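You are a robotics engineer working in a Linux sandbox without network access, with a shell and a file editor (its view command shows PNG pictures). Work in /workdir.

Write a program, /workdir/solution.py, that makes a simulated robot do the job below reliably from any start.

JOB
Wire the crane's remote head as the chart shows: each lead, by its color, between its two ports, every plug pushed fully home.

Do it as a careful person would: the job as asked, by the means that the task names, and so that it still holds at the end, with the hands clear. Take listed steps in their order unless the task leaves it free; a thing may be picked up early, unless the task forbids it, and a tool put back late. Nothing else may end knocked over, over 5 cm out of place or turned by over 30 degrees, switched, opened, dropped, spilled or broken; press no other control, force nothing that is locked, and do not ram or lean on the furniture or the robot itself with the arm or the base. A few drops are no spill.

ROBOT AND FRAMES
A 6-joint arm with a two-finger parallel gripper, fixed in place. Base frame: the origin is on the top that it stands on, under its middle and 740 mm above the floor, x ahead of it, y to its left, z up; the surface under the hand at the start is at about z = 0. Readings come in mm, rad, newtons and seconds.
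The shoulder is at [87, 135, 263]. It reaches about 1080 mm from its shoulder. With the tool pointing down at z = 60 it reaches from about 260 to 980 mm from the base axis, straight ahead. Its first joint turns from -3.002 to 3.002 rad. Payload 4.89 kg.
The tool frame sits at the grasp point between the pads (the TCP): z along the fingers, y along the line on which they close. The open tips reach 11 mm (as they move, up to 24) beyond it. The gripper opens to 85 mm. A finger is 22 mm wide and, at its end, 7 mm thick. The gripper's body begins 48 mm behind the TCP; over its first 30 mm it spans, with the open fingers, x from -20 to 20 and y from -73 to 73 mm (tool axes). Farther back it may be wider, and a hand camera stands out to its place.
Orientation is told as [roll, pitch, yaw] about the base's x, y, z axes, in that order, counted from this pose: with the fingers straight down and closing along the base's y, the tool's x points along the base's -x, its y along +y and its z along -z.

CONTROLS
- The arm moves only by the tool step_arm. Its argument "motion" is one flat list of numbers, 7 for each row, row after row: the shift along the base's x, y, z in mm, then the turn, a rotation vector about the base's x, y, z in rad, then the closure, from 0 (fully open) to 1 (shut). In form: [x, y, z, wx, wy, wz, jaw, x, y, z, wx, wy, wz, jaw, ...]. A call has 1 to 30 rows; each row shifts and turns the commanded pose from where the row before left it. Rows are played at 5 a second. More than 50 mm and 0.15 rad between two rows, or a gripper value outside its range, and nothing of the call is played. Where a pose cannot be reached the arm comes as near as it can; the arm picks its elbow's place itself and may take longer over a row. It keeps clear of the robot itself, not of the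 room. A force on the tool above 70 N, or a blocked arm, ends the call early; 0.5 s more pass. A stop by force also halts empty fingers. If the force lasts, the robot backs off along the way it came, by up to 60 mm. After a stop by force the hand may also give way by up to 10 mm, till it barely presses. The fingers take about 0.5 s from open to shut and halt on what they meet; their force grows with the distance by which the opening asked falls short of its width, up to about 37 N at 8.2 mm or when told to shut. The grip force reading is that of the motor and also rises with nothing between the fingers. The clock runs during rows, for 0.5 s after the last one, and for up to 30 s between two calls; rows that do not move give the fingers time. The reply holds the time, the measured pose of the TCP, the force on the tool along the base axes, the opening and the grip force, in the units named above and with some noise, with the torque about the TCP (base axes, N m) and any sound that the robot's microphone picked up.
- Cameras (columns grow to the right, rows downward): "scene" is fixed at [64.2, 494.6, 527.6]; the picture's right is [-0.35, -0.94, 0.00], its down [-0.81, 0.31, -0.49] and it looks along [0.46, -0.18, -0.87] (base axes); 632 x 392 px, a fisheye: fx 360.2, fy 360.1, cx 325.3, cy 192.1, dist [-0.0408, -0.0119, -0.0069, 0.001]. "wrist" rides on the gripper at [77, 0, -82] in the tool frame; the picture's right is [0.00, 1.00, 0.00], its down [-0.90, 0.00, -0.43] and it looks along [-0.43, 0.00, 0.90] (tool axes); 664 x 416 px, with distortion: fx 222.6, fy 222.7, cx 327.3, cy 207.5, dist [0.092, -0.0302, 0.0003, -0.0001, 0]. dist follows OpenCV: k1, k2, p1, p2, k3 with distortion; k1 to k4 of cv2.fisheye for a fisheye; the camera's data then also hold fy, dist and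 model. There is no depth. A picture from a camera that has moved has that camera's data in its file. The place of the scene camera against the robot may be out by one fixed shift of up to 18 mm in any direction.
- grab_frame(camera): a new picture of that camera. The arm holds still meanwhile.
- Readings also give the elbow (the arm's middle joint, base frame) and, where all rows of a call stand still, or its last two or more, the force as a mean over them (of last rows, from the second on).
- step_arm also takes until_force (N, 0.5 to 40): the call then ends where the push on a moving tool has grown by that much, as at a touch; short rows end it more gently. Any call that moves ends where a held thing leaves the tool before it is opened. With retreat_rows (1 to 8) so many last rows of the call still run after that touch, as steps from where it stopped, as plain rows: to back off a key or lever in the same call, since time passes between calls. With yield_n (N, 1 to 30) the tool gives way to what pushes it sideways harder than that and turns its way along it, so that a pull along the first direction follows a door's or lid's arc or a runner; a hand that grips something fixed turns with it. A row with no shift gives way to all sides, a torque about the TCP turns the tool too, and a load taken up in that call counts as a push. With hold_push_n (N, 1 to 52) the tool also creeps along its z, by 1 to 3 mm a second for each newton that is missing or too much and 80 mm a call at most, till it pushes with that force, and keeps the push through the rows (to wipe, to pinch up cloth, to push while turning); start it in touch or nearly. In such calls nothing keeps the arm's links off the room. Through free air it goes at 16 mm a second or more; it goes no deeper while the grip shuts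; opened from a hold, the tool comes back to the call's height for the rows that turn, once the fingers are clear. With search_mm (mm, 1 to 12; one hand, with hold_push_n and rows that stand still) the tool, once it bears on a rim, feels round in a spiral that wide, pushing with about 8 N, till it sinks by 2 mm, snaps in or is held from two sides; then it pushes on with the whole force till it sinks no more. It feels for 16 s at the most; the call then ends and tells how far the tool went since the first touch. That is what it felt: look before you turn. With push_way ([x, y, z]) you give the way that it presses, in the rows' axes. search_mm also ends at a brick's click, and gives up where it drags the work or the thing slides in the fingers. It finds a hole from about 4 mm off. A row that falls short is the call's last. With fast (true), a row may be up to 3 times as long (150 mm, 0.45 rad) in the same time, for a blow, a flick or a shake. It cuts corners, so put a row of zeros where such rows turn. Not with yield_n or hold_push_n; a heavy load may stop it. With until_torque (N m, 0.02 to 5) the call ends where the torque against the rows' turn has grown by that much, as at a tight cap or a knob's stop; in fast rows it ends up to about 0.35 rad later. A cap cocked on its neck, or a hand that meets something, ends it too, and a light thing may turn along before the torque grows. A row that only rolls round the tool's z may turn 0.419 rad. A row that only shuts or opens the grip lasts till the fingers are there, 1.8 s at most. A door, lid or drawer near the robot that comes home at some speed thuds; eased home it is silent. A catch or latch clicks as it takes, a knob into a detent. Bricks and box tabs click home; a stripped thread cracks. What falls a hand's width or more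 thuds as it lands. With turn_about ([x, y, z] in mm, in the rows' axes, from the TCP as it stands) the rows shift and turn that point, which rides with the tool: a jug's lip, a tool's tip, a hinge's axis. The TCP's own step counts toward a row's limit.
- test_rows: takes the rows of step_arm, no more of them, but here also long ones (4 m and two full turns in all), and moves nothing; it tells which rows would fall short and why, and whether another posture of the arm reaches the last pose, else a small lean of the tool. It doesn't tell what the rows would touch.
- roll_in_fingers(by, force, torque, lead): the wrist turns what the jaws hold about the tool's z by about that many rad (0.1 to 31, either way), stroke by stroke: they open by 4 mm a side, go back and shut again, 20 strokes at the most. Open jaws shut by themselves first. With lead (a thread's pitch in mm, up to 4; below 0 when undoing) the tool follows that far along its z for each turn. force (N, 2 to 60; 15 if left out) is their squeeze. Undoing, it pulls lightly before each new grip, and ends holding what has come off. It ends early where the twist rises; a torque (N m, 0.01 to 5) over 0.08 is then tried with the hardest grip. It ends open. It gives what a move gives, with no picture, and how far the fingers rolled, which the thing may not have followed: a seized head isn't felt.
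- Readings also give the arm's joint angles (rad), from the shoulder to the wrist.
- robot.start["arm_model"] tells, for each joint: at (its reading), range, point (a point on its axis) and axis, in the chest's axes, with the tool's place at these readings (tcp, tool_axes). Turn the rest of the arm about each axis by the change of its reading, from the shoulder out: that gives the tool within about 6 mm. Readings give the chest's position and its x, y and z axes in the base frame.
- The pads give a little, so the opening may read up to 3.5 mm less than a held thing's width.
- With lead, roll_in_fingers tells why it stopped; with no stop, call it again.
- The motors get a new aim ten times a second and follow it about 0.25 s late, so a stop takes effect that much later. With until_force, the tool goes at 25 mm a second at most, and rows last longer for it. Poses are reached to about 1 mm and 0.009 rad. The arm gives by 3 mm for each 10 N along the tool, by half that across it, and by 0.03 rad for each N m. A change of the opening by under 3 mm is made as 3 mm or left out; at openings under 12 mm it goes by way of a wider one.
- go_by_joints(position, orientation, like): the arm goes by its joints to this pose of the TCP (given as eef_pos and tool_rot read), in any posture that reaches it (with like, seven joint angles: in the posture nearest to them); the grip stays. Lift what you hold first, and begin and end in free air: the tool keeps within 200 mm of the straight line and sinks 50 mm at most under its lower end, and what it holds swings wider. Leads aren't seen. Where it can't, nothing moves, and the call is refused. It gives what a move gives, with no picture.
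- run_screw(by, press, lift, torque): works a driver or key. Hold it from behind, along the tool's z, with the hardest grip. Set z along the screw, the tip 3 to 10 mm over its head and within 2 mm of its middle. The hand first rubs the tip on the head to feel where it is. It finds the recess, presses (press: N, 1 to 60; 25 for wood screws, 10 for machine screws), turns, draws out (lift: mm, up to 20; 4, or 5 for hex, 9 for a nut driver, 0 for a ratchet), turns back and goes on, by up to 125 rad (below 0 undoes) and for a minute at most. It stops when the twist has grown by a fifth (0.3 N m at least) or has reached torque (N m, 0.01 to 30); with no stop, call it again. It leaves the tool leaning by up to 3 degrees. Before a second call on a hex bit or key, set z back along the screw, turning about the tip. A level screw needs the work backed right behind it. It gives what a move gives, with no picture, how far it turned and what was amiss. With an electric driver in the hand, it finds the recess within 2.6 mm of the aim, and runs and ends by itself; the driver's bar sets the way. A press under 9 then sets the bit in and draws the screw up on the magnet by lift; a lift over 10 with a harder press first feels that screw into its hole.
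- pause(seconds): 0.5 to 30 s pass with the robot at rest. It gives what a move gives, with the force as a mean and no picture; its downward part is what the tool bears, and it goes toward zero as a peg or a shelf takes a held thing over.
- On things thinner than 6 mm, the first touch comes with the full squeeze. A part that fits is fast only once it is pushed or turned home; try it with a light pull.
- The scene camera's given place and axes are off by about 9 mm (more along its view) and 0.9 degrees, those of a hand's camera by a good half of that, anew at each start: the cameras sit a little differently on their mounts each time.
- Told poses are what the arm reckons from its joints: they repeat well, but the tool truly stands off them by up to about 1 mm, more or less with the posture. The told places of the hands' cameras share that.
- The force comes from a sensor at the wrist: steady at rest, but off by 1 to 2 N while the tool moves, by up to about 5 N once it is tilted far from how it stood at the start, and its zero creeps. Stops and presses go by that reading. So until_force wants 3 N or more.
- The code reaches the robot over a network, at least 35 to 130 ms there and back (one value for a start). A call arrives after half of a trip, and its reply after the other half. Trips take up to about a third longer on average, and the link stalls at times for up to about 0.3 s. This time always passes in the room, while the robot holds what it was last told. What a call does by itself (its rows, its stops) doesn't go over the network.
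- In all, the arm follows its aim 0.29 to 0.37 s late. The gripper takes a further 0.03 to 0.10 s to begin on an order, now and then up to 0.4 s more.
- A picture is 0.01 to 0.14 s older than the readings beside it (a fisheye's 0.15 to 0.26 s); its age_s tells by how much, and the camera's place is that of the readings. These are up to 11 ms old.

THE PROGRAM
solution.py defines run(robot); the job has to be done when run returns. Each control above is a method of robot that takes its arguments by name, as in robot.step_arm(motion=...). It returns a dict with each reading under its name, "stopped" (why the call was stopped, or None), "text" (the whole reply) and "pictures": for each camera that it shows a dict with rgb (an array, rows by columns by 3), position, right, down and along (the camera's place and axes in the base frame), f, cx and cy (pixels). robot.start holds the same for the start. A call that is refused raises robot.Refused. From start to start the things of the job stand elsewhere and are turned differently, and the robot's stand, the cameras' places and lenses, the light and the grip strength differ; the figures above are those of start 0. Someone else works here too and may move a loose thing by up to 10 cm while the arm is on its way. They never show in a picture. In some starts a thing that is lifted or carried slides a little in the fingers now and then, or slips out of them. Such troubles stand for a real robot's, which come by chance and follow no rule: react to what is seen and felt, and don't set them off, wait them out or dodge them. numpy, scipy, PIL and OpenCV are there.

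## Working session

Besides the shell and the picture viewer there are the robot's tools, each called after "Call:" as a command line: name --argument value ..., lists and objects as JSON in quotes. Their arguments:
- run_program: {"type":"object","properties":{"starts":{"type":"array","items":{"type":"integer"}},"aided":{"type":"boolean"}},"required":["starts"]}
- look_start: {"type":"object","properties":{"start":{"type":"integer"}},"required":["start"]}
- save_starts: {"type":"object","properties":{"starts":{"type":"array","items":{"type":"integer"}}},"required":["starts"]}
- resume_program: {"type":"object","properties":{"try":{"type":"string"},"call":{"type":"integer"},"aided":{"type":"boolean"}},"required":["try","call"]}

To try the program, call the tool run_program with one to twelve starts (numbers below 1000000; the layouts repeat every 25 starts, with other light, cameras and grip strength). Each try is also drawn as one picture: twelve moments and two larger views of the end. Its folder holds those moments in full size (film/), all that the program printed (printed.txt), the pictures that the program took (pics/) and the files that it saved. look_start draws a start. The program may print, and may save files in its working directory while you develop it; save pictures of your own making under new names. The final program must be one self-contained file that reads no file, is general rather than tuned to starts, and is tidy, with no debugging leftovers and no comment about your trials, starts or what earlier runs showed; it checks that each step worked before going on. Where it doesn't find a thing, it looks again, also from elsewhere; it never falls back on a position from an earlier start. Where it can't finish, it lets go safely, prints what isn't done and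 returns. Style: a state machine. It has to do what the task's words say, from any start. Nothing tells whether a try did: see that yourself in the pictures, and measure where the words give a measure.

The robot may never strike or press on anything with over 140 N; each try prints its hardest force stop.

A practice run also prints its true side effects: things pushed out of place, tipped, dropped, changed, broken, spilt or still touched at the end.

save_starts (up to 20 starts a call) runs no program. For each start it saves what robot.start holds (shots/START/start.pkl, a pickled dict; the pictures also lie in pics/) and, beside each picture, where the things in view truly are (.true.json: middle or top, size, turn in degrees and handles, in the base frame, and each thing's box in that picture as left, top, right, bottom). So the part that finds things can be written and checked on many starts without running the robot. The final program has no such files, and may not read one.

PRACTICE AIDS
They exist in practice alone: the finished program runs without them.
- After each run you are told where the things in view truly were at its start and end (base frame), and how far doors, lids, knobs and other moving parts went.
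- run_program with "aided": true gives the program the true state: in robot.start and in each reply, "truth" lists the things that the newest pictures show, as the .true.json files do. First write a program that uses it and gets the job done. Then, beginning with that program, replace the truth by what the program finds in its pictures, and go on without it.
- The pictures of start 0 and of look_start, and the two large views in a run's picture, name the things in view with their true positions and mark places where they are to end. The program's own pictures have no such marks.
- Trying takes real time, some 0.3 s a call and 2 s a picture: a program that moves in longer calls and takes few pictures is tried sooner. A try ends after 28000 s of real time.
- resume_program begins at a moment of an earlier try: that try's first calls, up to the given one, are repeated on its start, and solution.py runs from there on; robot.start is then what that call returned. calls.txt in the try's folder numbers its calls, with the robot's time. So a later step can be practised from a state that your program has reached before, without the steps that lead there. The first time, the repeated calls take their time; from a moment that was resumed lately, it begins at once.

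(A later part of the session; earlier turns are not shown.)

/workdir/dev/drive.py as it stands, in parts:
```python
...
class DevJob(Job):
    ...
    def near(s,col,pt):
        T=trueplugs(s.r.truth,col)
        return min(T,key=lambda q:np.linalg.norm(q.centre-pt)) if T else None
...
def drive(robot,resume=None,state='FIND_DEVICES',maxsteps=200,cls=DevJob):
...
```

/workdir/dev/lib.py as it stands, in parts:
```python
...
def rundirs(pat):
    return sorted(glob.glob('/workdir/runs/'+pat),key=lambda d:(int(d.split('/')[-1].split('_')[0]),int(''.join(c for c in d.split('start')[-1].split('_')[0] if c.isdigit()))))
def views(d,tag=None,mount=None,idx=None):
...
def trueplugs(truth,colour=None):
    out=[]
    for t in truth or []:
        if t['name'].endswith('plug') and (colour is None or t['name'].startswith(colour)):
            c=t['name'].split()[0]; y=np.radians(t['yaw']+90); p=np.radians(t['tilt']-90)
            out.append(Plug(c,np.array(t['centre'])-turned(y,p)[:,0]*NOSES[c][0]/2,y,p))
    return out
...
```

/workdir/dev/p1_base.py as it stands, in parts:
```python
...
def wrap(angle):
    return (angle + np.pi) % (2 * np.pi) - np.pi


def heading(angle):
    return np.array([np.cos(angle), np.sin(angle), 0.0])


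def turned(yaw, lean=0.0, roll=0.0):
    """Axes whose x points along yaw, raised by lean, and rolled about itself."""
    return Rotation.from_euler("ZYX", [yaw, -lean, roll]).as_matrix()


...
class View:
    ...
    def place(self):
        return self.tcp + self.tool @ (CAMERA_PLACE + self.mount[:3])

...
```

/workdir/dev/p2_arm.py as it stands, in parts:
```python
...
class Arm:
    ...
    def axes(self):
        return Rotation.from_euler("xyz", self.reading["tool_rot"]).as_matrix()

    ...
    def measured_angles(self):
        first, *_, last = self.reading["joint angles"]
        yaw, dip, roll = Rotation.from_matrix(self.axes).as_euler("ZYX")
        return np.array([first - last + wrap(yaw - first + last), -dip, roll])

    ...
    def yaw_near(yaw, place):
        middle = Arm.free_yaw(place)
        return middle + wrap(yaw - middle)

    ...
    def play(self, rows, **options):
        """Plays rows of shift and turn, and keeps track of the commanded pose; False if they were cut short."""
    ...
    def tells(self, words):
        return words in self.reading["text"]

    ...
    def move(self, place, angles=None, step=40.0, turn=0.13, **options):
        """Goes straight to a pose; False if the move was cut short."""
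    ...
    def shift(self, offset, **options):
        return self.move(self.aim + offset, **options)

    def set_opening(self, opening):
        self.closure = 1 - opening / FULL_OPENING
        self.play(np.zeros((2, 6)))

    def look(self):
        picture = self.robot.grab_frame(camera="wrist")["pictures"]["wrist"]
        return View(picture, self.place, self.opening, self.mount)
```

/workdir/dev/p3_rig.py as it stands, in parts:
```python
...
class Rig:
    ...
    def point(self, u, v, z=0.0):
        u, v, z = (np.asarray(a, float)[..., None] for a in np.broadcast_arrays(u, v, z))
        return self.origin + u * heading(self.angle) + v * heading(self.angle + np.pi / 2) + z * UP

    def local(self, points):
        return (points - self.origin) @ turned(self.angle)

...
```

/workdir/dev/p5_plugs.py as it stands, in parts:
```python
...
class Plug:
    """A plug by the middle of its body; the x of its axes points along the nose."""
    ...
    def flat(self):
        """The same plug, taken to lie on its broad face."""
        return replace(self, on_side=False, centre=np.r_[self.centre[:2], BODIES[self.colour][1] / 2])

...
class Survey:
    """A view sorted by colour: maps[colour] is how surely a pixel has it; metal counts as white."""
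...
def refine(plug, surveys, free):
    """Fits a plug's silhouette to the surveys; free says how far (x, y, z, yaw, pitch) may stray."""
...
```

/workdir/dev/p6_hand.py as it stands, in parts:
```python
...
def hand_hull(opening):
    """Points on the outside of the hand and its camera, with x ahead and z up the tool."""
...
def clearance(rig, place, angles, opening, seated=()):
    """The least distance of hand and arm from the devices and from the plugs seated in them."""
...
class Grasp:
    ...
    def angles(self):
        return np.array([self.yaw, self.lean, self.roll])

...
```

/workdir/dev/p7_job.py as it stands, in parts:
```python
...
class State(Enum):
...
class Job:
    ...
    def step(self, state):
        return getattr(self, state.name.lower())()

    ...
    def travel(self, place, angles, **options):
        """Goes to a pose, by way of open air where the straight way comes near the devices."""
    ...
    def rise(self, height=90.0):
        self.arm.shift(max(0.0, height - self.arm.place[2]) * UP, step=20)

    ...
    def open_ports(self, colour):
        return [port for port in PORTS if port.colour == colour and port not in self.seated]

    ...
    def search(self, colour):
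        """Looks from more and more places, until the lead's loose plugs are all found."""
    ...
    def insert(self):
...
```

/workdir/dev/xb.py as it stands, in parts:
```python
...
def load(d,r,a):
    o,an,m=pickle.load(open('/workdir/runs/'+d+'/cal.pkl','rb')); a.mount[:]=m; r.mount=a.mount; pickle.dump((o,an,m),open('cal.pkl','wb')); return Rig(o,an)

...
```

View /workdir/tmp/g.png

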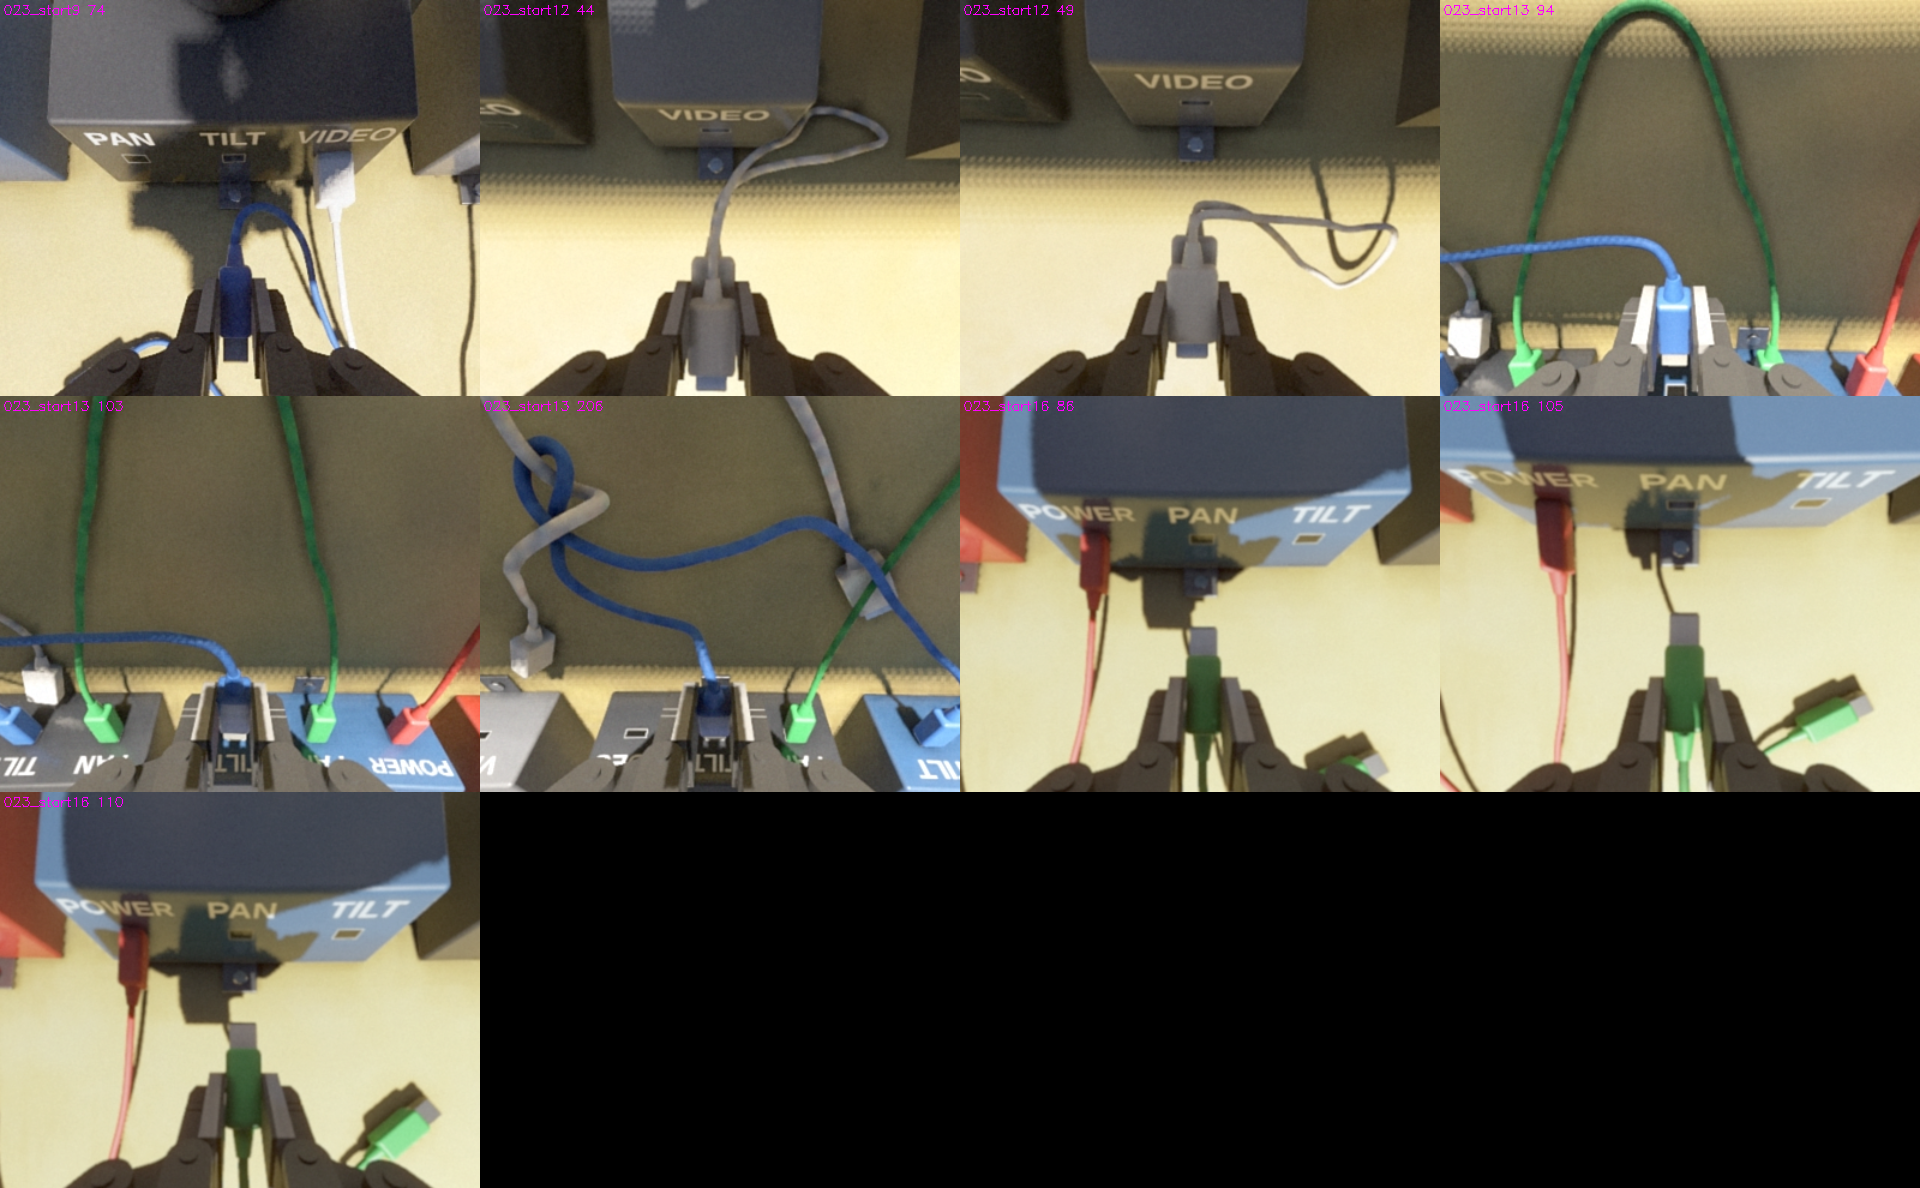

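```bash
cd /workdir; cat > tmp/d3.py <<'E'
import sys,re; sys.path.insert(0,'/workdir')
from dev.lib import *
from multiprocessing import Pool
def cases(pat='02[23]_*'):
    out=[]
    for d in rundirs(pat):
        L=open(d+'/log.txt').read().split('\n'); col=None
        for l in L:
            m=re.match(r'\[(\d+)\|(\d+)\] INSPECT -> GRASP (\w+) \((.*?)\) hd([-\d]+)',l)
            if m: out.append((d,int(m.group(2)),m.group(3),eval(m.group(4)),int(m.group(5))))
    return out
def one(c):
    d,i,col,pos,hd=c; o,an,m=pickle.load(open(d+'/cal.pkl','rb')); rig=Rig(o,an)
    V=views(d,mount=m,idx=[i,i+1,i+2]); V=[v for v in V if v.tag in('INSPECT','GRASP')]; S=[Survey(v,rig) for v in V]
    T=trueplugs(V[0].truth,col)+trueplugs(V[1].truth,col)
    if not T: return
    p0=Plug(col,rig.point(*pos),rig.inward+np.radians(hd)); q=min(T,key=lambda q:np.linalg.norm(q.centre-p0.centre))
    if abs(wrap(q.yaw-p0.yaw))>0.5: return
    r=[]
    for ss,fr in ((S,(2,2,0,.05,0)),(S[:2],(2,2,3,.05,.15)),(S,(2,2,3,.05,.15))):
        f=refine(p0.flat(),ss,fr); nose=lambda p:p.centre+p.axes[:,0]*26
        r.append([*((f.centre-q.centre)@q.axes),np.degrees(f.pitch-q.pitch),(nose(f)-nose(q))[2],f.match])
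    return c,np.degrees(q.pitch),np.array(r)
if __name__=='__main__':
    R=[r for r in Pool(8).map(one,cases()) if r]; np.set_printoptions(precision=1,suppress=True,linewidth=150)
    tp=np.array([r[1] for r in R]); E=np.array([r[2] for r in R]); col=np.array([r[0][2] for r in R])
    for k in range(3):
        for nm,sel in [(c,(abs(tp)<1.5)&(col==c)) for c in COLOURS]+[('tilted',abs(tp)>=1.5)]:
            e=E[sel,k,:5]; print(k,nm,sel.sum(),'med',np.median(e,0),'p90|.|',np.percentile(abs(e),90,0))
    for r in R:
        if abs(r[1])>=4: print(r[0][0][-10:],r[0][1:3],'%.0f'%r[1],r[2][2],'%.2f %.2f'%(r[2][0,5],r[2][2,5]))
E
nproc; time python tmp/d3.py; grep -l "left the" runs/*/moves.txt
```

```text
2
0 red 47 med [-0.3  0.1 -0.5  0.  -0.5] p90|.| [0.8 1.  0.5 0.  0.5]
0 green 33 med [-0.7  0.1  0.   0.   0. ] p90|.| [1.3 0.9 0.  0.  0. ]
0 blue 74 med [-1.2 -0.1  0.   0.   0. ] p90|.| [2.2 1.  0.  0.  0. ]
0 white 39 med [-0.2 -0.1 -0.5  0.  -0.5] p90|.| [1.1 0.9 0.5 0.  0.5]
0 tilted 18 med [-0.9  0.3 -2.3  5.5  1. ] p90|.| [ 1.5  1.2  6.  10.3  3.2]
1 red 47 med [-0.3  0.1 -0.5 -1.5 -1.3] p90|.| [0.9 1.1 1.1 2.8 2.1]
1 green 33 med [-0.6  0.2  0.1 -0.8 -0.3] p90|.| [1.5 1.  1.  3.6 1.7]
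1 blue 74 med [-1.2 -0.1  0.5  0.2  0.5] p90|.| [2.2 1.  1.1 2.5 2. ]
1 white 39 med [-0.4  0.   0.2  0.4  0.5] p90|.| [1.2 1.  1.6 2.  2.2]
1 tilted 18 med [-1.2  0.3  0.4  0.2  0.6] p90|.| [2.2 1.  1.4 3.7 2.3]
2 red 47 med [-0.3  0.2 -0.5 -1.7 -1.3] p90|.| [0.9 0.9 1.2 2.8 2.2]
2 green 33 med [-0.6  0.2  0.2 -0.9 -0.4] p90|.| [1.3 1.  1.2 4.  1.7]
2 blue 74 med [-1.3 -0.2  0.4  0.1  0.4] p90|.| [2.3 1.  1.  2.3 2. ]
2 white 39 med [-0.3 -0.   0.3  0.2  0.3] p90|.| [1.2 0.8 1.7 2.2 1.9]
2 tilted 18 med [-1.2  0.3  0.4 -0.2  0.6] p90|.| [2.  0.9 1.5 3.7 2.3]
23_start10 (60, 'red') -9 [-0.6  0.8 -0.2 -1.2 -0.7  0.7] 0.64 0.71
23_start13 (91, 'blue') -9 [-1.2  1.   1.1  1.1  1.8  0.9] 0.79 0.87
23_start13 (199, 'blue') -12 [-2.3 -0.3  0.4  1.3  1.4  0.9] 0.71 0.85
23_start13 (203, 'blue') -11 [-1.8 -0.  -0.   0.8  0.7  0.9] 0.77 0.87
23_start14 (63, 'white') -7 [-1.4 -0.1  0.5 -1.7 -0.1  0.9] 0.86 0.92
23_start14 (102, 'white') -4 [-1.4 -0.7  0.6 -0.4  0.5  0.9] 0.88 0.90
23_start14 (136, 'blue') -9 [-1.7  0.4  0.6 -0.2  0.8  0.9] 0.77 0.86
23_start16 (89, 'green') -9 [-1.3 -0.4  0.5 -5.3 -1.7  0.9] 0.68 0.86
23_start16 (102, 'green') -9 [-5.6 -3.  -2.8 18.2  6.3  0.6] 0.61 0.63
23_start16 (107, 'green') -10 [-0.7  0.1 -0.4 -1.5 -1.   0.9] 0.80 0.86
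runs/014_start0/moves.txt
runs/023_start10/moves.txt
real	0m20.952s
user	0m38.337s
sys	0m2.572s
```

```bash
cd /workdir; cat > solution.py <<'E'
import sys; sys.path.insert(0,"/workdir")
from dev.drive import *
def run(robot):
    job=drive(robot,resume=('018_start0',33),maxsteps=0); a=job.arm; rig=job.rig; r=job.r
    for col in ('green','white'):
        job.in_way_of=None; job.port=job.open_ports(col)[0]; job.last_seen[col]=(-40,220) if col=='green' else (-200,120)
        job.surveys=[]; job.plug=sorted(job.search(col),key=lambda p:rig.local(p.centre)[1])[col=='white']
        s=State.INSPECT
        while s is not State.INSERT: s=job.step(s)
        def truth():
            a.look(); q=job.near(col,a.place); return q
        ang0=a.angles.copy(); N=NOSES[col][0]
        for th,mode in ((-5,'search'),(5,'search'),(-5,'rock'),(5,'rock'),(-10,'rock'),(10,'rock')):
            a.move(a.aim+20*job.outward+10*UP); q=truth()
            off=(q.centre+q.axes[:,0]*(16+N)-a.place)@a.axes
            sgn=np.sign(np.cos(a.angles[0]-q.yaw)); ang=a.angles+[0,sgn*(np.radians(th)-q.pitch),0]
            tip=rig.point(job.port.u,3,40)
            a.move(tip+10*job.outward-turned(*ang)@off,ang); a.move(tip-turned(*ang)@off,ang); rest=a.force; T=[]
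            def note(k):
                F=(a.force-rest)@turned(rig.inward); M=np.array(a.reading['moment'])@turned(rig.inward)
                T.append('%s d%.1f F%.0f,%.0f M%.0f%s'%(k,-rig.local(a.place+a.axes@off)[1],-F[0],F[2],1000*M[1],' SNAP' if a.tells('snap') else ''))
            way=(-job.outward).tolist()
            if mode=='search':
                a.play(np.zeros((3,6)),hold_push_n=22,search_mm=4,push_way=way); note('s'); T.append((a.reading['stopped'] or '')[:100])
            else:
                a.play(np.zeros((8,6)),hold_push_n=18,push_way=way); note('p')
                for k in range(2):
                    if any('SNAP' in t for t in T): break
                    ax=turned(rig.inward)[:,1]; st=np.radians(2)
                    rows=[np.r_[0,0,0,ax*st*s_] for s_ in [1]*4+[-1]*8+[1]*4]
                    a.play(rows,hold_push_n=18,push_way=way,turn_about=(a.axes@off).tolist()); note('r'); T.append((a.reading['stopped'] or '')[:60])
            a.aim=a.place; a.aim_axes=a.axes; a.angles=a.measured_angles()
            q2=truth(); print(col,th,mode,'start pitch%.0f'%np.degrees(q.pitch),' | '.join(t for t in T if t),'=> gap%.1f pitch%.0f'%(rig.local(q2.centre)[1]-16,np.degrees(q2.pitch)),'w',a.opening)
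            a.move(a.place+18*job.outward,step=3)
            if a.opening<5: break
        job.step(State.PUT_BACK)
E
```

```text
(no output)
```

Call:
resume_program --try "018_start0" --call 33 --aided true

```text
start 0: the program ran to its end; ended at 314 s after 140 calls; force stops 0; side effects: none; picture: runs/024_start0/film.png
truly, at the start (base frame, mm): red lead middle [781.0, 295.0, 3.0]; red plug middle [678.0, 346.0, 7.0], turned 77.0 degrees; red plug middle [666.0, 295.0, 7.0], turned 77.0 degrees; green lead middle [726.0, 426.0, 3.0]; green plug middle [598.0, 457.0, 7.0], turned 88.0 degrees; green plug middle [596.0, 405.0, 7.0], turned 88.0 degrees; blue lead middle [378.0, 549.0, 3.0]; blue plug middle [500.0, 499.0, 7.0], turned -124.0 degrees; blue plug middle [471.0, 456.0, 7.0], turned -124.0 degrees; white lead middle [336.0, 318.0, 3.0]; white plug middle [447.0, 347.0, 7.0], turned -89.0 degrees; white plug middle [449.0, 295.0, 7.0], turned -89.0 degrees; wiring chart middle [520.0, -18.0, 183.0], turned -180.0 degrees
truly, at the end (base frame, mm): red lead middle [781.0, 295.0, 3.0]; red plug middle [678.0, 346.0, 7.0], turned 77.0 degrees; red plug middle [666.0, 295.0, 7.0], turned 77.0 degrees; green lead middle [725.0, 418.0, 3.0]; green plug middle [597.0, 457.0, 7.0], turned 87.0 degrees; green plug middle [597.0, 404.0, 7.0], turned 87.0 degrees; blue lead middle [378.0, 549.0, 3.0]; blue plug middle [500.0, 499.0, 7.0], turned -124.0 degrees; blue plug middle [471.0, 456.0, 7.0], turned -124.0 degrees; white lead middle [331.0, 338.0, 3.0]; white plug middle [447.0, 346.0, 7.0], turned -94.0 degrees; white plug middle [436.0, 301.0, 7.0], turned -94.0 degrees; wiring chart middle [520.0, -18.0, 183.0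], turned -180.0 degrees
 | {} | calls 33 pics 0 t 53.7
green -5 search start pitch0 s d6.6 F2,-0 M-110 | stopped in row 3: it sank and bears again, or is held from two sides; the commanded pose is now the  => gap6.1 pitch-9 w 14.9
green 5 search start pitch-9 s d12.6 F2,-2 M-10 SNAP | stopped in row 3: it sank and bears again, or is held from two sides; the commanded pose is now the  => gap0.2 pitch-1 w 14.9
green -5 rock start pitch0 p d5.8 F17,1 M160 | r d12.5 F14,-2 M40 SNAP => gap0.2 pitch-5 w 15.1
green 5 rock start pitch-5 p d6.4 F16,-1 M150 | r d12.7 F15,-0 M170 SNAP => gap0.2 pitch3 w 14.9
green -10 rock start pitch3 p d3.6 F17,0 M390 | r d6.7 F15,-4 M-150 | r d12.4 F15,-7 M270 SNAP => gap0.2 pitch-6 w 14.9
green 10 rock start pitch-6 p d5.0 F15,0 M160 | r d8.5 F16,9 M-120 | r d13.3 F16,6 M-140 SNAP => gap0.2 pitch3 w 15.1
white -5 search start pitch0 s d3.5 F2,1 M-40 | stopped in row 3: it sank and bears again, or is held from two sides; the commanded pose is now the  => gap4.9 pitch-15 w 20.9
white 5 search start pitch-15 s d9.5 F2,-0 M-50 SNAP | stopped in row 3: it sank and bears again, or is held from two sides; the commanded pose is now the  => gap0.1 pitch-2 w 20.9
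white -5 rock start pitch-2 p d4.4 F18,-2 M450 | r d8.8 F15,-2 M140 SNAP => gap0.1 pitch-5 w 20.9
white 5 rock start pitch-5 p d5.6 F16,1 M170 | r d9.2 F15,2 M250 SNAP => gap0.1 pitch4 w 20.9
white -10 rock start pitch5 p d2.9 F15,3 M370 | r d5.6 F13,2 M190 | r d8.4 F15,1 M110 SNAP => gap0.0 pitch-11 w 20.9
white 10 rock start pitch-11 p d-0.3 F18,-3 M360 | r d-0.4 F14,-0 M200 | r d-0.4 F13,-2 M250 => gap8.0 pitch10 w 20.9
```

```bash
cd /workdir; cat > solution.py <<'E'
import sys; sys.path.insert(0,"/workdir")
from dev.drive import *
def run(robot):
    job=drive(robot,resume=('018_start0',33),maxsteps=0); a=job.arm; rig=job.rig; r=job.r
    def truth(col,pt):
        a.look(); t=min([t for t in r.truth if t['name']==col+' plug'],key=lambda t:np.linalg.norm(t['centre']-pt)); return t
    def roll(col,c,yaw,h,side,p=8,rho=55):
        a.closure=1-36/85; y=a.yaw_near(yaw,c); tip=np.r_[c[:2],p]
        job.travel(tip+84*UP,(y,0)); a.move(tip+24*UP,step=8); a.set_opening(0); w=a.opening
        a.shift(25*UP,step=8)
        ang=(y,0,side*np.radians(rho)); ax=turned(*ang)
        low=(hand_hull(round(w))@ax.T)[:,2].min(); place=tip+24*ax[:,2]; place[2]=0.7-low
        a.move(place+12*UP,ang,turn=0.1); a.move(place,step=3,until_force=5)
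        away=ax[:,2]*[1,1,0]; away/=np.linalg.norm(away)
        a.closure=1-(w+7)/85; a.shift(3.5*side*ax[:,1]); a.shift(25*away,step=3); job.rise(110); a.move(np.r_[c[:2],130],(y,0))
        t=truth(col,c); print(col,'w',w,'low%.1f'%low,'->',t['centre'],t['yaw'],t['tilt'],t['foot_top_z']); return t
    for col,c,yaw in (('green',np.array([603,457,7.]),np.radians(178)),('white',np.array([443,347,7.]),np.radians(1))):
        for k in range(4):
            t=roll(col,c,yaw,14,-1 if col=='white' else -1); c=np.array(t['centre'])-heading(yaw)*NOSES[col][0]/2
            if abs(wrap(np.radians(t['yaw']+90)-yaw))>2.5 and abs(t['foot_top_z'][1]-BODIES[col][1])<0.6: break
        job.in_way_of=None; job.port=job.open_ports(col)[0]; job.plug=Plug(col,np.r_[c[:2],7],yaw); job.surveys=[]
        s=State.INSPECT
        while s is not State.FIND_PLUG: s=job.step(s)
    print(open('log.txt').read())
E
```

```text
(no output)
```

Call:
resume_program --try "018_start0" --call 33 --aided true

```text
start 0: the program ran to its end; ended at 294 s after 134 calls; force stops 1, the hardest at 70 N; side effects: none; picture: runs/025_start0/film.png
truly, at the start (base frame, mm): red lead middle [781.0, 295.0, 3.0]; red plug middle [678.0, 346.0, 7.0], turned 77.0 degrees; red plug middle [666.0, 295.0, 7.0], turned 77.0 degrees; green lead middle [726.0, 426.0, 3.0]; green plug middle [598.0, 457.0, 7.0], turned 88.0 degrees; green plug middle [596.0, 405.0, 7.0], turned 88.0 degrees; blue lead middle [378.0, 549.0, 3.0]; blue plug middle [500.0, 499.0, 7.0], turned -124.0 degrees; blue plug middle [471.0, 456.0, 7.0], turned -124.0 degrees; white lead middle [336.0, 318.0, 3.0]; white plug middle [447.0, 347.0, 7.0], turned -89.0 degrees; white plug middle [449.0,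 295.0, 7.0], turned -89.0 degrees; wiring chart middle [520.0, -18.0, 183.0], turned -180.0 degrees
truly, at the end (base frame, mm): green lead middle [676.0, 364.0, 11.0]; green plug middle [640.0, 240.0, 40.0], turned 180.0 degrees; green plug middle [556.0, 384.0, 7.0], turned 74.0 degrees; blue lead middle [378.0, 549.0, 3.0]; blue plug middle [500.0, 499.0, 7.0], turned -124.0 degrees; blue plug middle [471.0, 458.0, 7.0], turned -123.0 degrees; white lead middle [337.0, 307.0, 3.0]; white plug middle [446.0, 303.0, 7.0], turned -105.0 degrees; white plug middle [447.0, 280.0, 7.0], turned -94.0 degrees; wiring chart middle [517.0, -39.0, 183.0], turned -180.0 degrees
 | {} | calls 33 pics 0 t 53.7
green w 15.1 low-26.0 -> [604.0, 467.0, 7.0] 85.0 90 [0.0, 14.0]
green w 15.1 low-26.0 -> [602.0, 471.0, 7.0] 85.0 90 [0.0, 14.0]
green w 14.9 low-26.0 -> [602.0, 476.0, 7.0] 84.0 90 [0.0, 14.0]
green w 15.1 low-26.0 -> [612.0, 474.0, 7.0] 89.0 90 [0.0, 14.0]
white w 21.1 low-28.4 -> [448.0, 338.0, 7.0] -92.0 90 [0.0, 13.0]
white w 21.1 low-28.4 -> [448.0, 330.0, 7.0] -94.0 90 [0.0, 13.0]
white w 21.1 low-28.4 -> [449.0, 321.0, 7.0] -96.0 90 [0.0, 13.0]
white w 5.5 low-22.3 -> [449.0, 330.0, 7.0] -93.0 90 [0.0, 13.0]
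   grasp lean-33 roll0 back0 lift1.5 op30 swing91 foul0 clr137
[79|4] INSPECT -> GRASP green (-21,243,7) hd-91 m0.90 err(-0.7,0.9,0.0) dy0.3 tp0 -> controller PAN cpu0.1
[84|6] GRASP -> CARRY w15.1 held(-0.0,-0.0,-24.8) cpu0.1
[90|7] CARRY -> INSERT inhand err(0.8,-0.1,-0.3) pitch1 yaw-1 cpu0.0
   push 14.6:0 12.3:-0 11.0:2 9.4:5 6.8:5 5.9:9 4.9:13 0.6:11S True
[94|8] INSERT -> CHECK_PORT  cpu0.0
   seated? controller PAN True m0.92 (-0.1,-0.6,0.0) true (-0.2,0.2,0.3)
[106|8] CHECK_PORT -> FIND_PLUG  cpu0.1
   grasp lean0 roll0 back12 lift5.5 op30 swing-86 foul3620 clr30
   grasp lean-25 roll-13 back-14 lift1.0 op30 swing-86 foul1790 clr51
[153|13] INSPECT -> GRASP white (-195,100,7) hd86 m0.91 err(0.4,0.2,-0.5) dy-0.6 tp0 -> head VIDEO cpu0.5
[159|15] GRASP -> FIND_PLUG w30.0 cpu0.1
```

```bash
cd /workdir; grep "passed its limit\|blocked" runs/025_start0/moves.txt | cut -c1-170 | head -5; cat > solution.py <<'E'
import sys; sys.path.insert(0,"/workdir")
from dev.drive import *
def run(robot):
    job=drive(robot,resume=('018_start0',33),maxsteps=0); a=job.arm; rig=job.rig; r=job.r
    def truth(col,pt,say=''):
        a.look(); T=[t for t in r.truth if t['name']==col+' plug']
        if not T: print(say,'unseen',end=' | '); return
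        t=min(T,key=lambda t:np.linalg.norm(t['centre']-pt)); print(say,t['centre'][1:],t['yaw'],t['foot_top_z'],end=' | '); return t
    def roll(col,c,yaw,h,side,p=8,rho=55):
        a.closure=1-36/85; y=a.yaw_near(yaw,c); tip=np.r_[c[:2],p]
        job.travel(tip+84*UP,(y,0)); a.move(tip+24*UP,step=8); a.set_opening(0); w=a.opening
        a.shift(25*UP,step=8)
        ang=(y,0,side*np.radians(rho)); ax=turned(*ang)
        low=(hand_hull(round(w))@ax.T)[:,2].min(); place=tip+24*ax[:,2]; place[2]=0.7-low
        print(rho,'clr%.0f'%clearance(rig,place,ang,w),end=' ')
        a.move(place+12*UP,ang,turn=0.1); a.move(place,step=3,until_force=5); truth(col,c,'down')
        away=ax[:,2]*[1,1,0]; away/=np.linalg.norm(away)
        a.closure=1-(w+7)/85; a.shift(3.5*side*ax[:,1]); truth(col,c,'open'); a.shift(6*away,step=3); truth(col,c,'6');a.shift(19*away,step=3); job.rise(110); a.move(np.r_[c[:2],130],(y,0))
        t=truth(col,c,'end'); print(); return t
    col,c,yaw='green',np.array([603,457,7.]),np.radians(178)
    for rho,side in ((55,1),(55,-1),(68,-1),(68,1)):
        t=roll(col,c,yaw,14,side,rho=rho); c=np.array(t['centre'])-heading(yaw)*NOSES[col][0]/2
E
```

```text
40  t 74.0 11 {} [616.8, 442.6, 44.6] [-0.923, 0.012, 3.11] F [0.8, -1.0, 0.6] w 15.1 37.1 q7 -2.765 stopped in row 11: the arm was blocked (forearm on something outside)
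41  t 76.7 9 {'until_force': 5} [608.7, 436.2, 32.9] [-0.927, 0.028, 3.106] F [1.1, -0.5, 0.7] w 14.9 36.8 q7 -2.772 stopped in row 9: the arm was blocked (forearm on som
43  t 80.1 10 {} [621.2, 439.7, 37.9] [-0.928, 0.033, 3.112] F [0.6, -0.9, 1.0] w 22.1 0.1 q7 -2.779 stopped in row 4: the arm was blocked; the commanded pose is now the 
52  t 97.4 6 {'until_force': 5} [608.8, 446.2, 48.1] [-0.965, 0.005, 3.11] F [1.3, -1.0, -0.2] w 15.1 36.4 q7 -2.747 stopped in row 5: the arm was blocked (forearm on som
54  t 100.7 10 {} [609.5, 434.9, 52.2] [-0.967, 0.014, 3.112] F [1.8, -0.6, 1.2] w 22.1 0.0 q7 -2.782 stopped in row 8: the arm was blocked (forearm on something outside)
```

Call:
resume_program --try "018_start0" --call 33 --aided true

```text
start 0: the program ran to its end; ended at 150 s after 62 calls; force stops 0; side effects: none; picture: runs/026_start0/film.png
truly, at the start (base frame, mm): red lead middle [781.0, 295.0, 3.0]; red plug middle [678.0, 346.0, 7.0], turned 77.0 degrees; red plug middle [666.0, 295.0, 7.0], turned 77.0 degrees; green lead middle [726.0, 426.0, 3.0]; green plug middle [598.0, 457.0, 7.0], turned 88.0 degrees; green plug middle [596.0, 405.0, 7.0], turned 88.0 degrees; blue lead middle [378.0, 549.0, 3.0]; blue plug middle [500.0, 499.0, 7.0], turned -124.0 degrees; blue plug middle [471.0, 456.0, 7.0], turned -124.0 degrees; white lead middle [336.0, 318.0, 3.0]; white plug middle [447.0, 347.0, 7.0], turned -89.0 degrees; white plug middle [449.0, 295.0, 7.0], turned -89.0 degrees; wiring chart middle [520.0, -18.0, 183.0], turned -180.0 degrees
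truly, at the end (base frame, mm): red lead middle [781.0, 295.0, 3.0]; red plug middle [678.0, 346.0, 7.0], turned 77.0 degrees; red plug middle [666.0, 295.0, 7.0], turned 77.0 degrees; green lead middle [725.0, 427.0, 3.0]; green plug middle [597.0, 459.0, 7.0], turned 87.0 degrees; green plug middle [596.0, 405.0, 7.0], turned 88.0 degrees; blue lead middle [378.0, 549.0, 3.0]; blue plug middle [500.0, 499.0, 7.0], turned -124.0 degrees; blue plug middle [471.0, 456.0, 7.0], turned -124.0 degrees; white lead middle [336.0, 318.0, 3.0]; white plug middle [447.0, 347.0, 7.0], turned -89.0 degrees; white plug middle [449.0, 295.0, 7.0], turned -89.0 degrees
 | {} | calls 33 pics 0 t 53.7
55 clr133 down [457.0, 12.0] 88.0 [2.0, 22.0] | open [448.0, 7.0] 91.0 [0.0, 14.0] | 6 [448.0, 7.0] 91.0 [0.0, 14.0] | end [448.0, 7.0] 91.0 [0.0, 14.0] | 
55 clr-44 down [450.0, 24.0] 89.0 [13.0, 34.0] | open [455.0, 7.0] 88.0 [0.0, 14.0] | 6 [455.0, 7.0] 88.0 [0.0, 14.0] | end [455.0, 7.0] 88.0 [0.0, 14.0] | 
68 clr-52 down [460.0, 43.0] 90.0 [32.0, 54.0] | open [464.0, 7.0] 87.0 [0.0, 14.0] | 6 [464.0, 7.0] 87.0 [0.0, 14.0] | end [464.0, 7.0] 87.0 [0.0, 14.0] | 
68 clr68 down [462.0, 27.0] 88.0 [17.0, 37.0] | open [459.0, 7.0] 87.0 [0.0, 14.0] | 6 [459.0, 7.0] 87.0 [0.0, 14.0] | end [459.0, 7.0] 87.0 [0.0, 14.0] |
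```

```bash
cd /workdir && cp tmp/sol_drive.py solution.py && cat solution.py && wc -l dev/*.py && cat dev/p1_base.py dev/p2_arm.py
```

```text
import sys; sys.path.insert(0,"/workdir")
from dev.drive import *
def run(robot):
    drive(robot,maxsteps=130)
   69 dev/drive.py
   70 dev/lib.py
  110 dev/p1_base.py
  121 dev/p2_arm.py
   64 dev/p3_rig.py
  105 dev/p4_ports.py
  231 dev/p5_plugs.py
  137 dev/p6_hand.py
  428 dev/p7_job.py
   33 dev/xa.py
   47 dev/xb.py
 1415 total
"""Wires the crane's remote head: four leads, eight plugs, each pushed home in its port.

Lengths are in mm and angles in rad. The rig frame has its origin on the table under the middle
of the controller's front, u along the row of devices toward the battery, v out of the fronts.
"""
from collections import Counter
from dataclasses import dataclass, replace
from enum import Enum, auto
from functools import cache
from itertools import product

import cv2
import numpy as np
from scipy.optimize import least_squares
from scipy.spatial.transform import Rotation

UP = np.array([0.0, 0.0, 1.0])
TOOL_DOWN = np.diag([-1.0, 1.0, -1.0])
FULL_OPENING = 85.0
SHOULDER = np.array([60.0, 0.0, 263.0])
UPPER_ARM, FOREARM, WRIST_OFFSET = 425.0, 392.0, 134.0
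CAMERA_PLACE = np.array([77.0, 0.0, -82.0])
CAMERA_AXES = np.array([[0.0, -0.9026, -0.4305], [1.0, 0.0, 0.0], [0.0, -0.4305, 0.9026]])


def wrap(angle):
    return (angle + np.pi) % (2 * np.pi) - np.pi


def heading(angle):
    return np.array([np.cos(angle), np.sin(angle), 0.0])


def turned(yaw, lean=0.0, roll=0.0):
    """Axes whose x points along yaw, raised by lean, and rolled about itself."""
    return Rotation.from_euler("ZYX", [yaw, -lean, roll]).as_matrix()


def ramp(value, low, high):
    return np.clip((value - low) / (high - low), 0.0, 1.0)


def finger_reach(opening):
    """How far the fingertips stand beyond the TCP."""
    return np.interp(opening, [0, 20, 40, 60, 75, 85], [24.0, 23.9, 22.6, 19.5, 15.2, 11.0])


# ---------------------------------------------------------------- camera


class View:
    """A wrist picture with the camera's pose, reckoned from the tool and the mount's error."""

    def __init__(self, picture, tcp, opening, mount):
        self.rgb = picture["rgb"]
        self.tcp = np.array(tcp, float)
        self.opening = opening
        self.mount = mount
        told = np.array([picture["right"], picture["down"], picture["along"]]).T
        self.tool = Rotation.from_matrix(told @ CAMERA_AXES.T).as_matrix()
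        self.focal = np.array([picture["f"], picture["fy"]])
        self.middle = np.array([picture["cx"], picture["cy"]])
        self.dist = np.array(picture["dist"], float)

    @property
    def place(self):
        return self.tcp + self.tool @ (CAMERA_PLACE + self.mount[:3])

    @property
    def camera_axes(self):
        return CAMERA_AXES @ cv2.Rodrigues(self.mount[3:])[0]

    def project_tool(self, points):
        """Pixels of points in the tool frame; those outside the lens's field go to (-99, -99)."""
        local = (points - CAMERA_PLACE - self.mount[:3]) @ self.camera_axes
        depth = np.maximum(local[..., 2], 1e-3)
        x, y = local[..., 0] / depth, local[..., 1] / depth
        square = x * x + y * y
        k1, k2, p1, p2, k3 = self.dist
        gain = 1 + square * (k1 + square * (k2 + square * k3))
        pixels = np.stack([x * gain + 2 * p1 * x * y + p2 * (square + 2 * x * x),
                           y * gain + 2 * p2 * x * y + p1 * (square + 2 * y * y)], -1)
        return np.where((square < 3.0)[..., None], pixels * self.focal + self.middle, -99.0)

    def project(self, points):
        return self.project_tool((points - self.tcp) @ self.tool)

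    def rays(self, pixels):
        """Directions in the base frame of a grid of pixels."""
        lens = np.array([[self.focal[0], 0, self.middle[0]], [0, self.focal[1], self.middle[1]], [0, 0, 1]])
        flat = cv2.undistortPoints(np.float64(pixels).reshape(-1, 1, 2), lens, self.dist).reshape(pixels.shape)
        return np.concatenate([flat, np.ones_like(flat[..., :1])], -1) @ (self.tool @ self.camera_axes).T

    def clear(self):
        """1 where the picture shows the room, 0 where the gripper may be in the way."""
        mask = np.ones(self.rgb.shape[:2], np.float32)
        outline = np.array([[-5, -6], [22, -6], [38, 10], [66, 48], [104, 56], [170, 84], [340, 165], [340, 250],
                            [self.opening / 2.5 - 14, 250], [-6, 55]])
        for side in (-1, 1):
            tip = self.project_tool(np.array([11, side * self.opening / 2, finger_reach(self.opening)]))
            cv2.fillPoly(mask, [np.int32(tip + outline * [side, 1])], 0)
        mask[-40:] = 0
        return mask


def sample(image, pixels, border=0.0):
    """The image's values at a row or a grid of pixels, interpolated."""
    grid = np.float32(pixels).reshape(-1, pixels.shape[-2], 2)
    values = cv2.remap(image, grid, None, cv2.INTER_LINEAR, borderValue=(border,) * 3)
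    return values.reshape(pixels.shape[:-1] + image.shape[2:])


# ---------------------------------------------------------------- arm


class Arm:
    """Moves the tool by place and (yaw, lean, roll), with the yaw counted without wrapping."""

    def __init__(self, robot):
        self.robot = robot
        self.reading = robot.start
        self.mount = np.zeros(6)
        self.closure = 1 - self.opening / FULL_OPENING
        self.aim = self.place
        self.aim_axes = self.axes
        self.angles = self.measured_angles()

    @property
    def place(self):
        return np.array(self.reading["eef_pos"], float)

    @property
    def axes(self):
        return Rotation.from_euler("xyz", self.reading["tool_rot"]).as_matrix()

    @property
    def opening(self):
        return self.reading["grip_width"]

    @property
    def force(self):
        return np.array(self.reading["contact_force"], float)

    def measured_angles(self):
        first, *_, last = self.reading["joint angles"]
        yaw, dip, roll = Rotation.from_matrix(self.axes).as_euler("ZYX")
        return np.array([first - last + wrap(yaw - first + last), -dip, roll])

    @staticmethod
    def free_yaw(place):
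        """The yaw at which the last joint is in the middle of its range, with the tool at place."""
        x, y, _ = place - SHOULDER
        return np.arctan2(y, x) - np.arcsin(min(1.0, WRIST_OFFSET / np.hypot(x, y)))

    @staticmethod
    def yaw_near(yaw, place):
        middle = Arm.free_yaw(place)
        return middle + wrap(yaw - middle)

    def motion(self, rows):
        return np.c_[rows, np.full(len(rows), np.clip(self.closure, 0, 1))].ravel().tolist()

    def play(self, rows, **options):
        """Plays rows of shift and turn, and keeps track of the commanded pose; False if they were cut short."""
        rows = np.array(rows, float).reshape(-1, 6)
        self.reading = self.robot.step_arm(motion=self.motion(rows), **options)
        begin = self.aim
        for row in rows:
            self.aim = self.aim + row[:3]
            self.aim_axes = Rotation.from_rotvec(row[3:]).as_matrix() @ self.aim_axes
        stopped = self.reading["stopped"] or "out of reach" * self.tells("out of reach")
        way = self.aim - begin
        if "row's line" in stopped and way.any():
            self.aim = begin + way * np.dot(self.place - begin, way) / np.dot(way, way)
        lag = self.place - self.aim
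        twist = Rotation.from_matrix(self.axes @ self.aim_axes.T).as_rotvec()
        share = 0.0
        if way.any() and np.linalg.norm(self.force) < 3:
            share = 0.25 if np.linalg.norm(lag) < 4 else 1.0
        if stopped and ("row's line" not in stopped or np.linalg.norm(lag) > 3 or rows[:, 3:].any()):
            share = 1.0
        self.aim = self.aim + share * lag
        self.aim_axes = Rotation.from_rotvec(share * twist).as_matrix() @ self.aim_axes
        return not stopped

    def tells(self, words):
        return words in self.reading["text"]

    @staticmethod
    def waypoints(start, goal, step, turn):
        """Poses (place and angles in one row) that lead evenly from start to goal."""
        way = goal - start
        count = int(max(np.linalg.norm(way[:3]) / step, np.abs(way[3:]).sum() / turn)) + 1
        return np.linspace(start, goal, count + 1)[1:]

    def rows_through(self, poses, most_turn):
        rows, at, axes = [], self.aim, self.aim_axes
        for pose in poses:
            spin = Rotation.from_matrix(turned(*pose[3:]) @ axes.T).as_rotvec()
            spin *= min(1.0, most_turn / max(np.linalg.norm(spin), 1e-9))
            rows.append(np.r_[pose[:3] - at, spin])
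            at, axes = pose[:3], Rotation.from_rotvec(spin).as_matrix() @ axes
        return rows

    def reaches(self, *poses):
        """Whether the arm could go through these pairs of place and angles."""
        stops = [np.r_[self.aim, self.angles]] + [np.concatenate(pose) for pose in poses]
        poses = np.concatenate([self.waypoints(start, goal, 400, 0.7) for start, goal in zip(stops, stops[1:])])
        return "fall short" not in self.robot.test_rows(motion=self.motion(self.rows_through(poses, 1.0)))["text"]

    def move(self, place, angles=None, step=40.0, turn=0.13, **options):
        """Goes straight to a pose; False if the move was cut short."""
        angles = self.angles if angles is None else np.pad(np.float64(angles), (0, 3 - len(angles)))
        poses = self.waypoints(np.r_[self.aim, self.angles], np.r_[place, angles], step, turn)
        for done in range(0, len(poses), 28):
            if not self.play(self.rows_through(poses[done:done + 28], 0.149) + [np.zeros(6)], **options):
                self.angles = self.measured_angles()
                return False
        self.angles = angles
        return True

    def shift(self, offset, **options):
        return self.move(self.aim + offset, **options)

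    def set_opening(self, opening):
        self.closure = 1 - opening / FULL_OPENING
        self.play(np.zeros((2, 6)))

    def look(self):
        picture = self.robot.grab_frame(camera="wrist")["pictures"]["wrist"]
        return View(picture, self.place, self.opening, self.mount)
```

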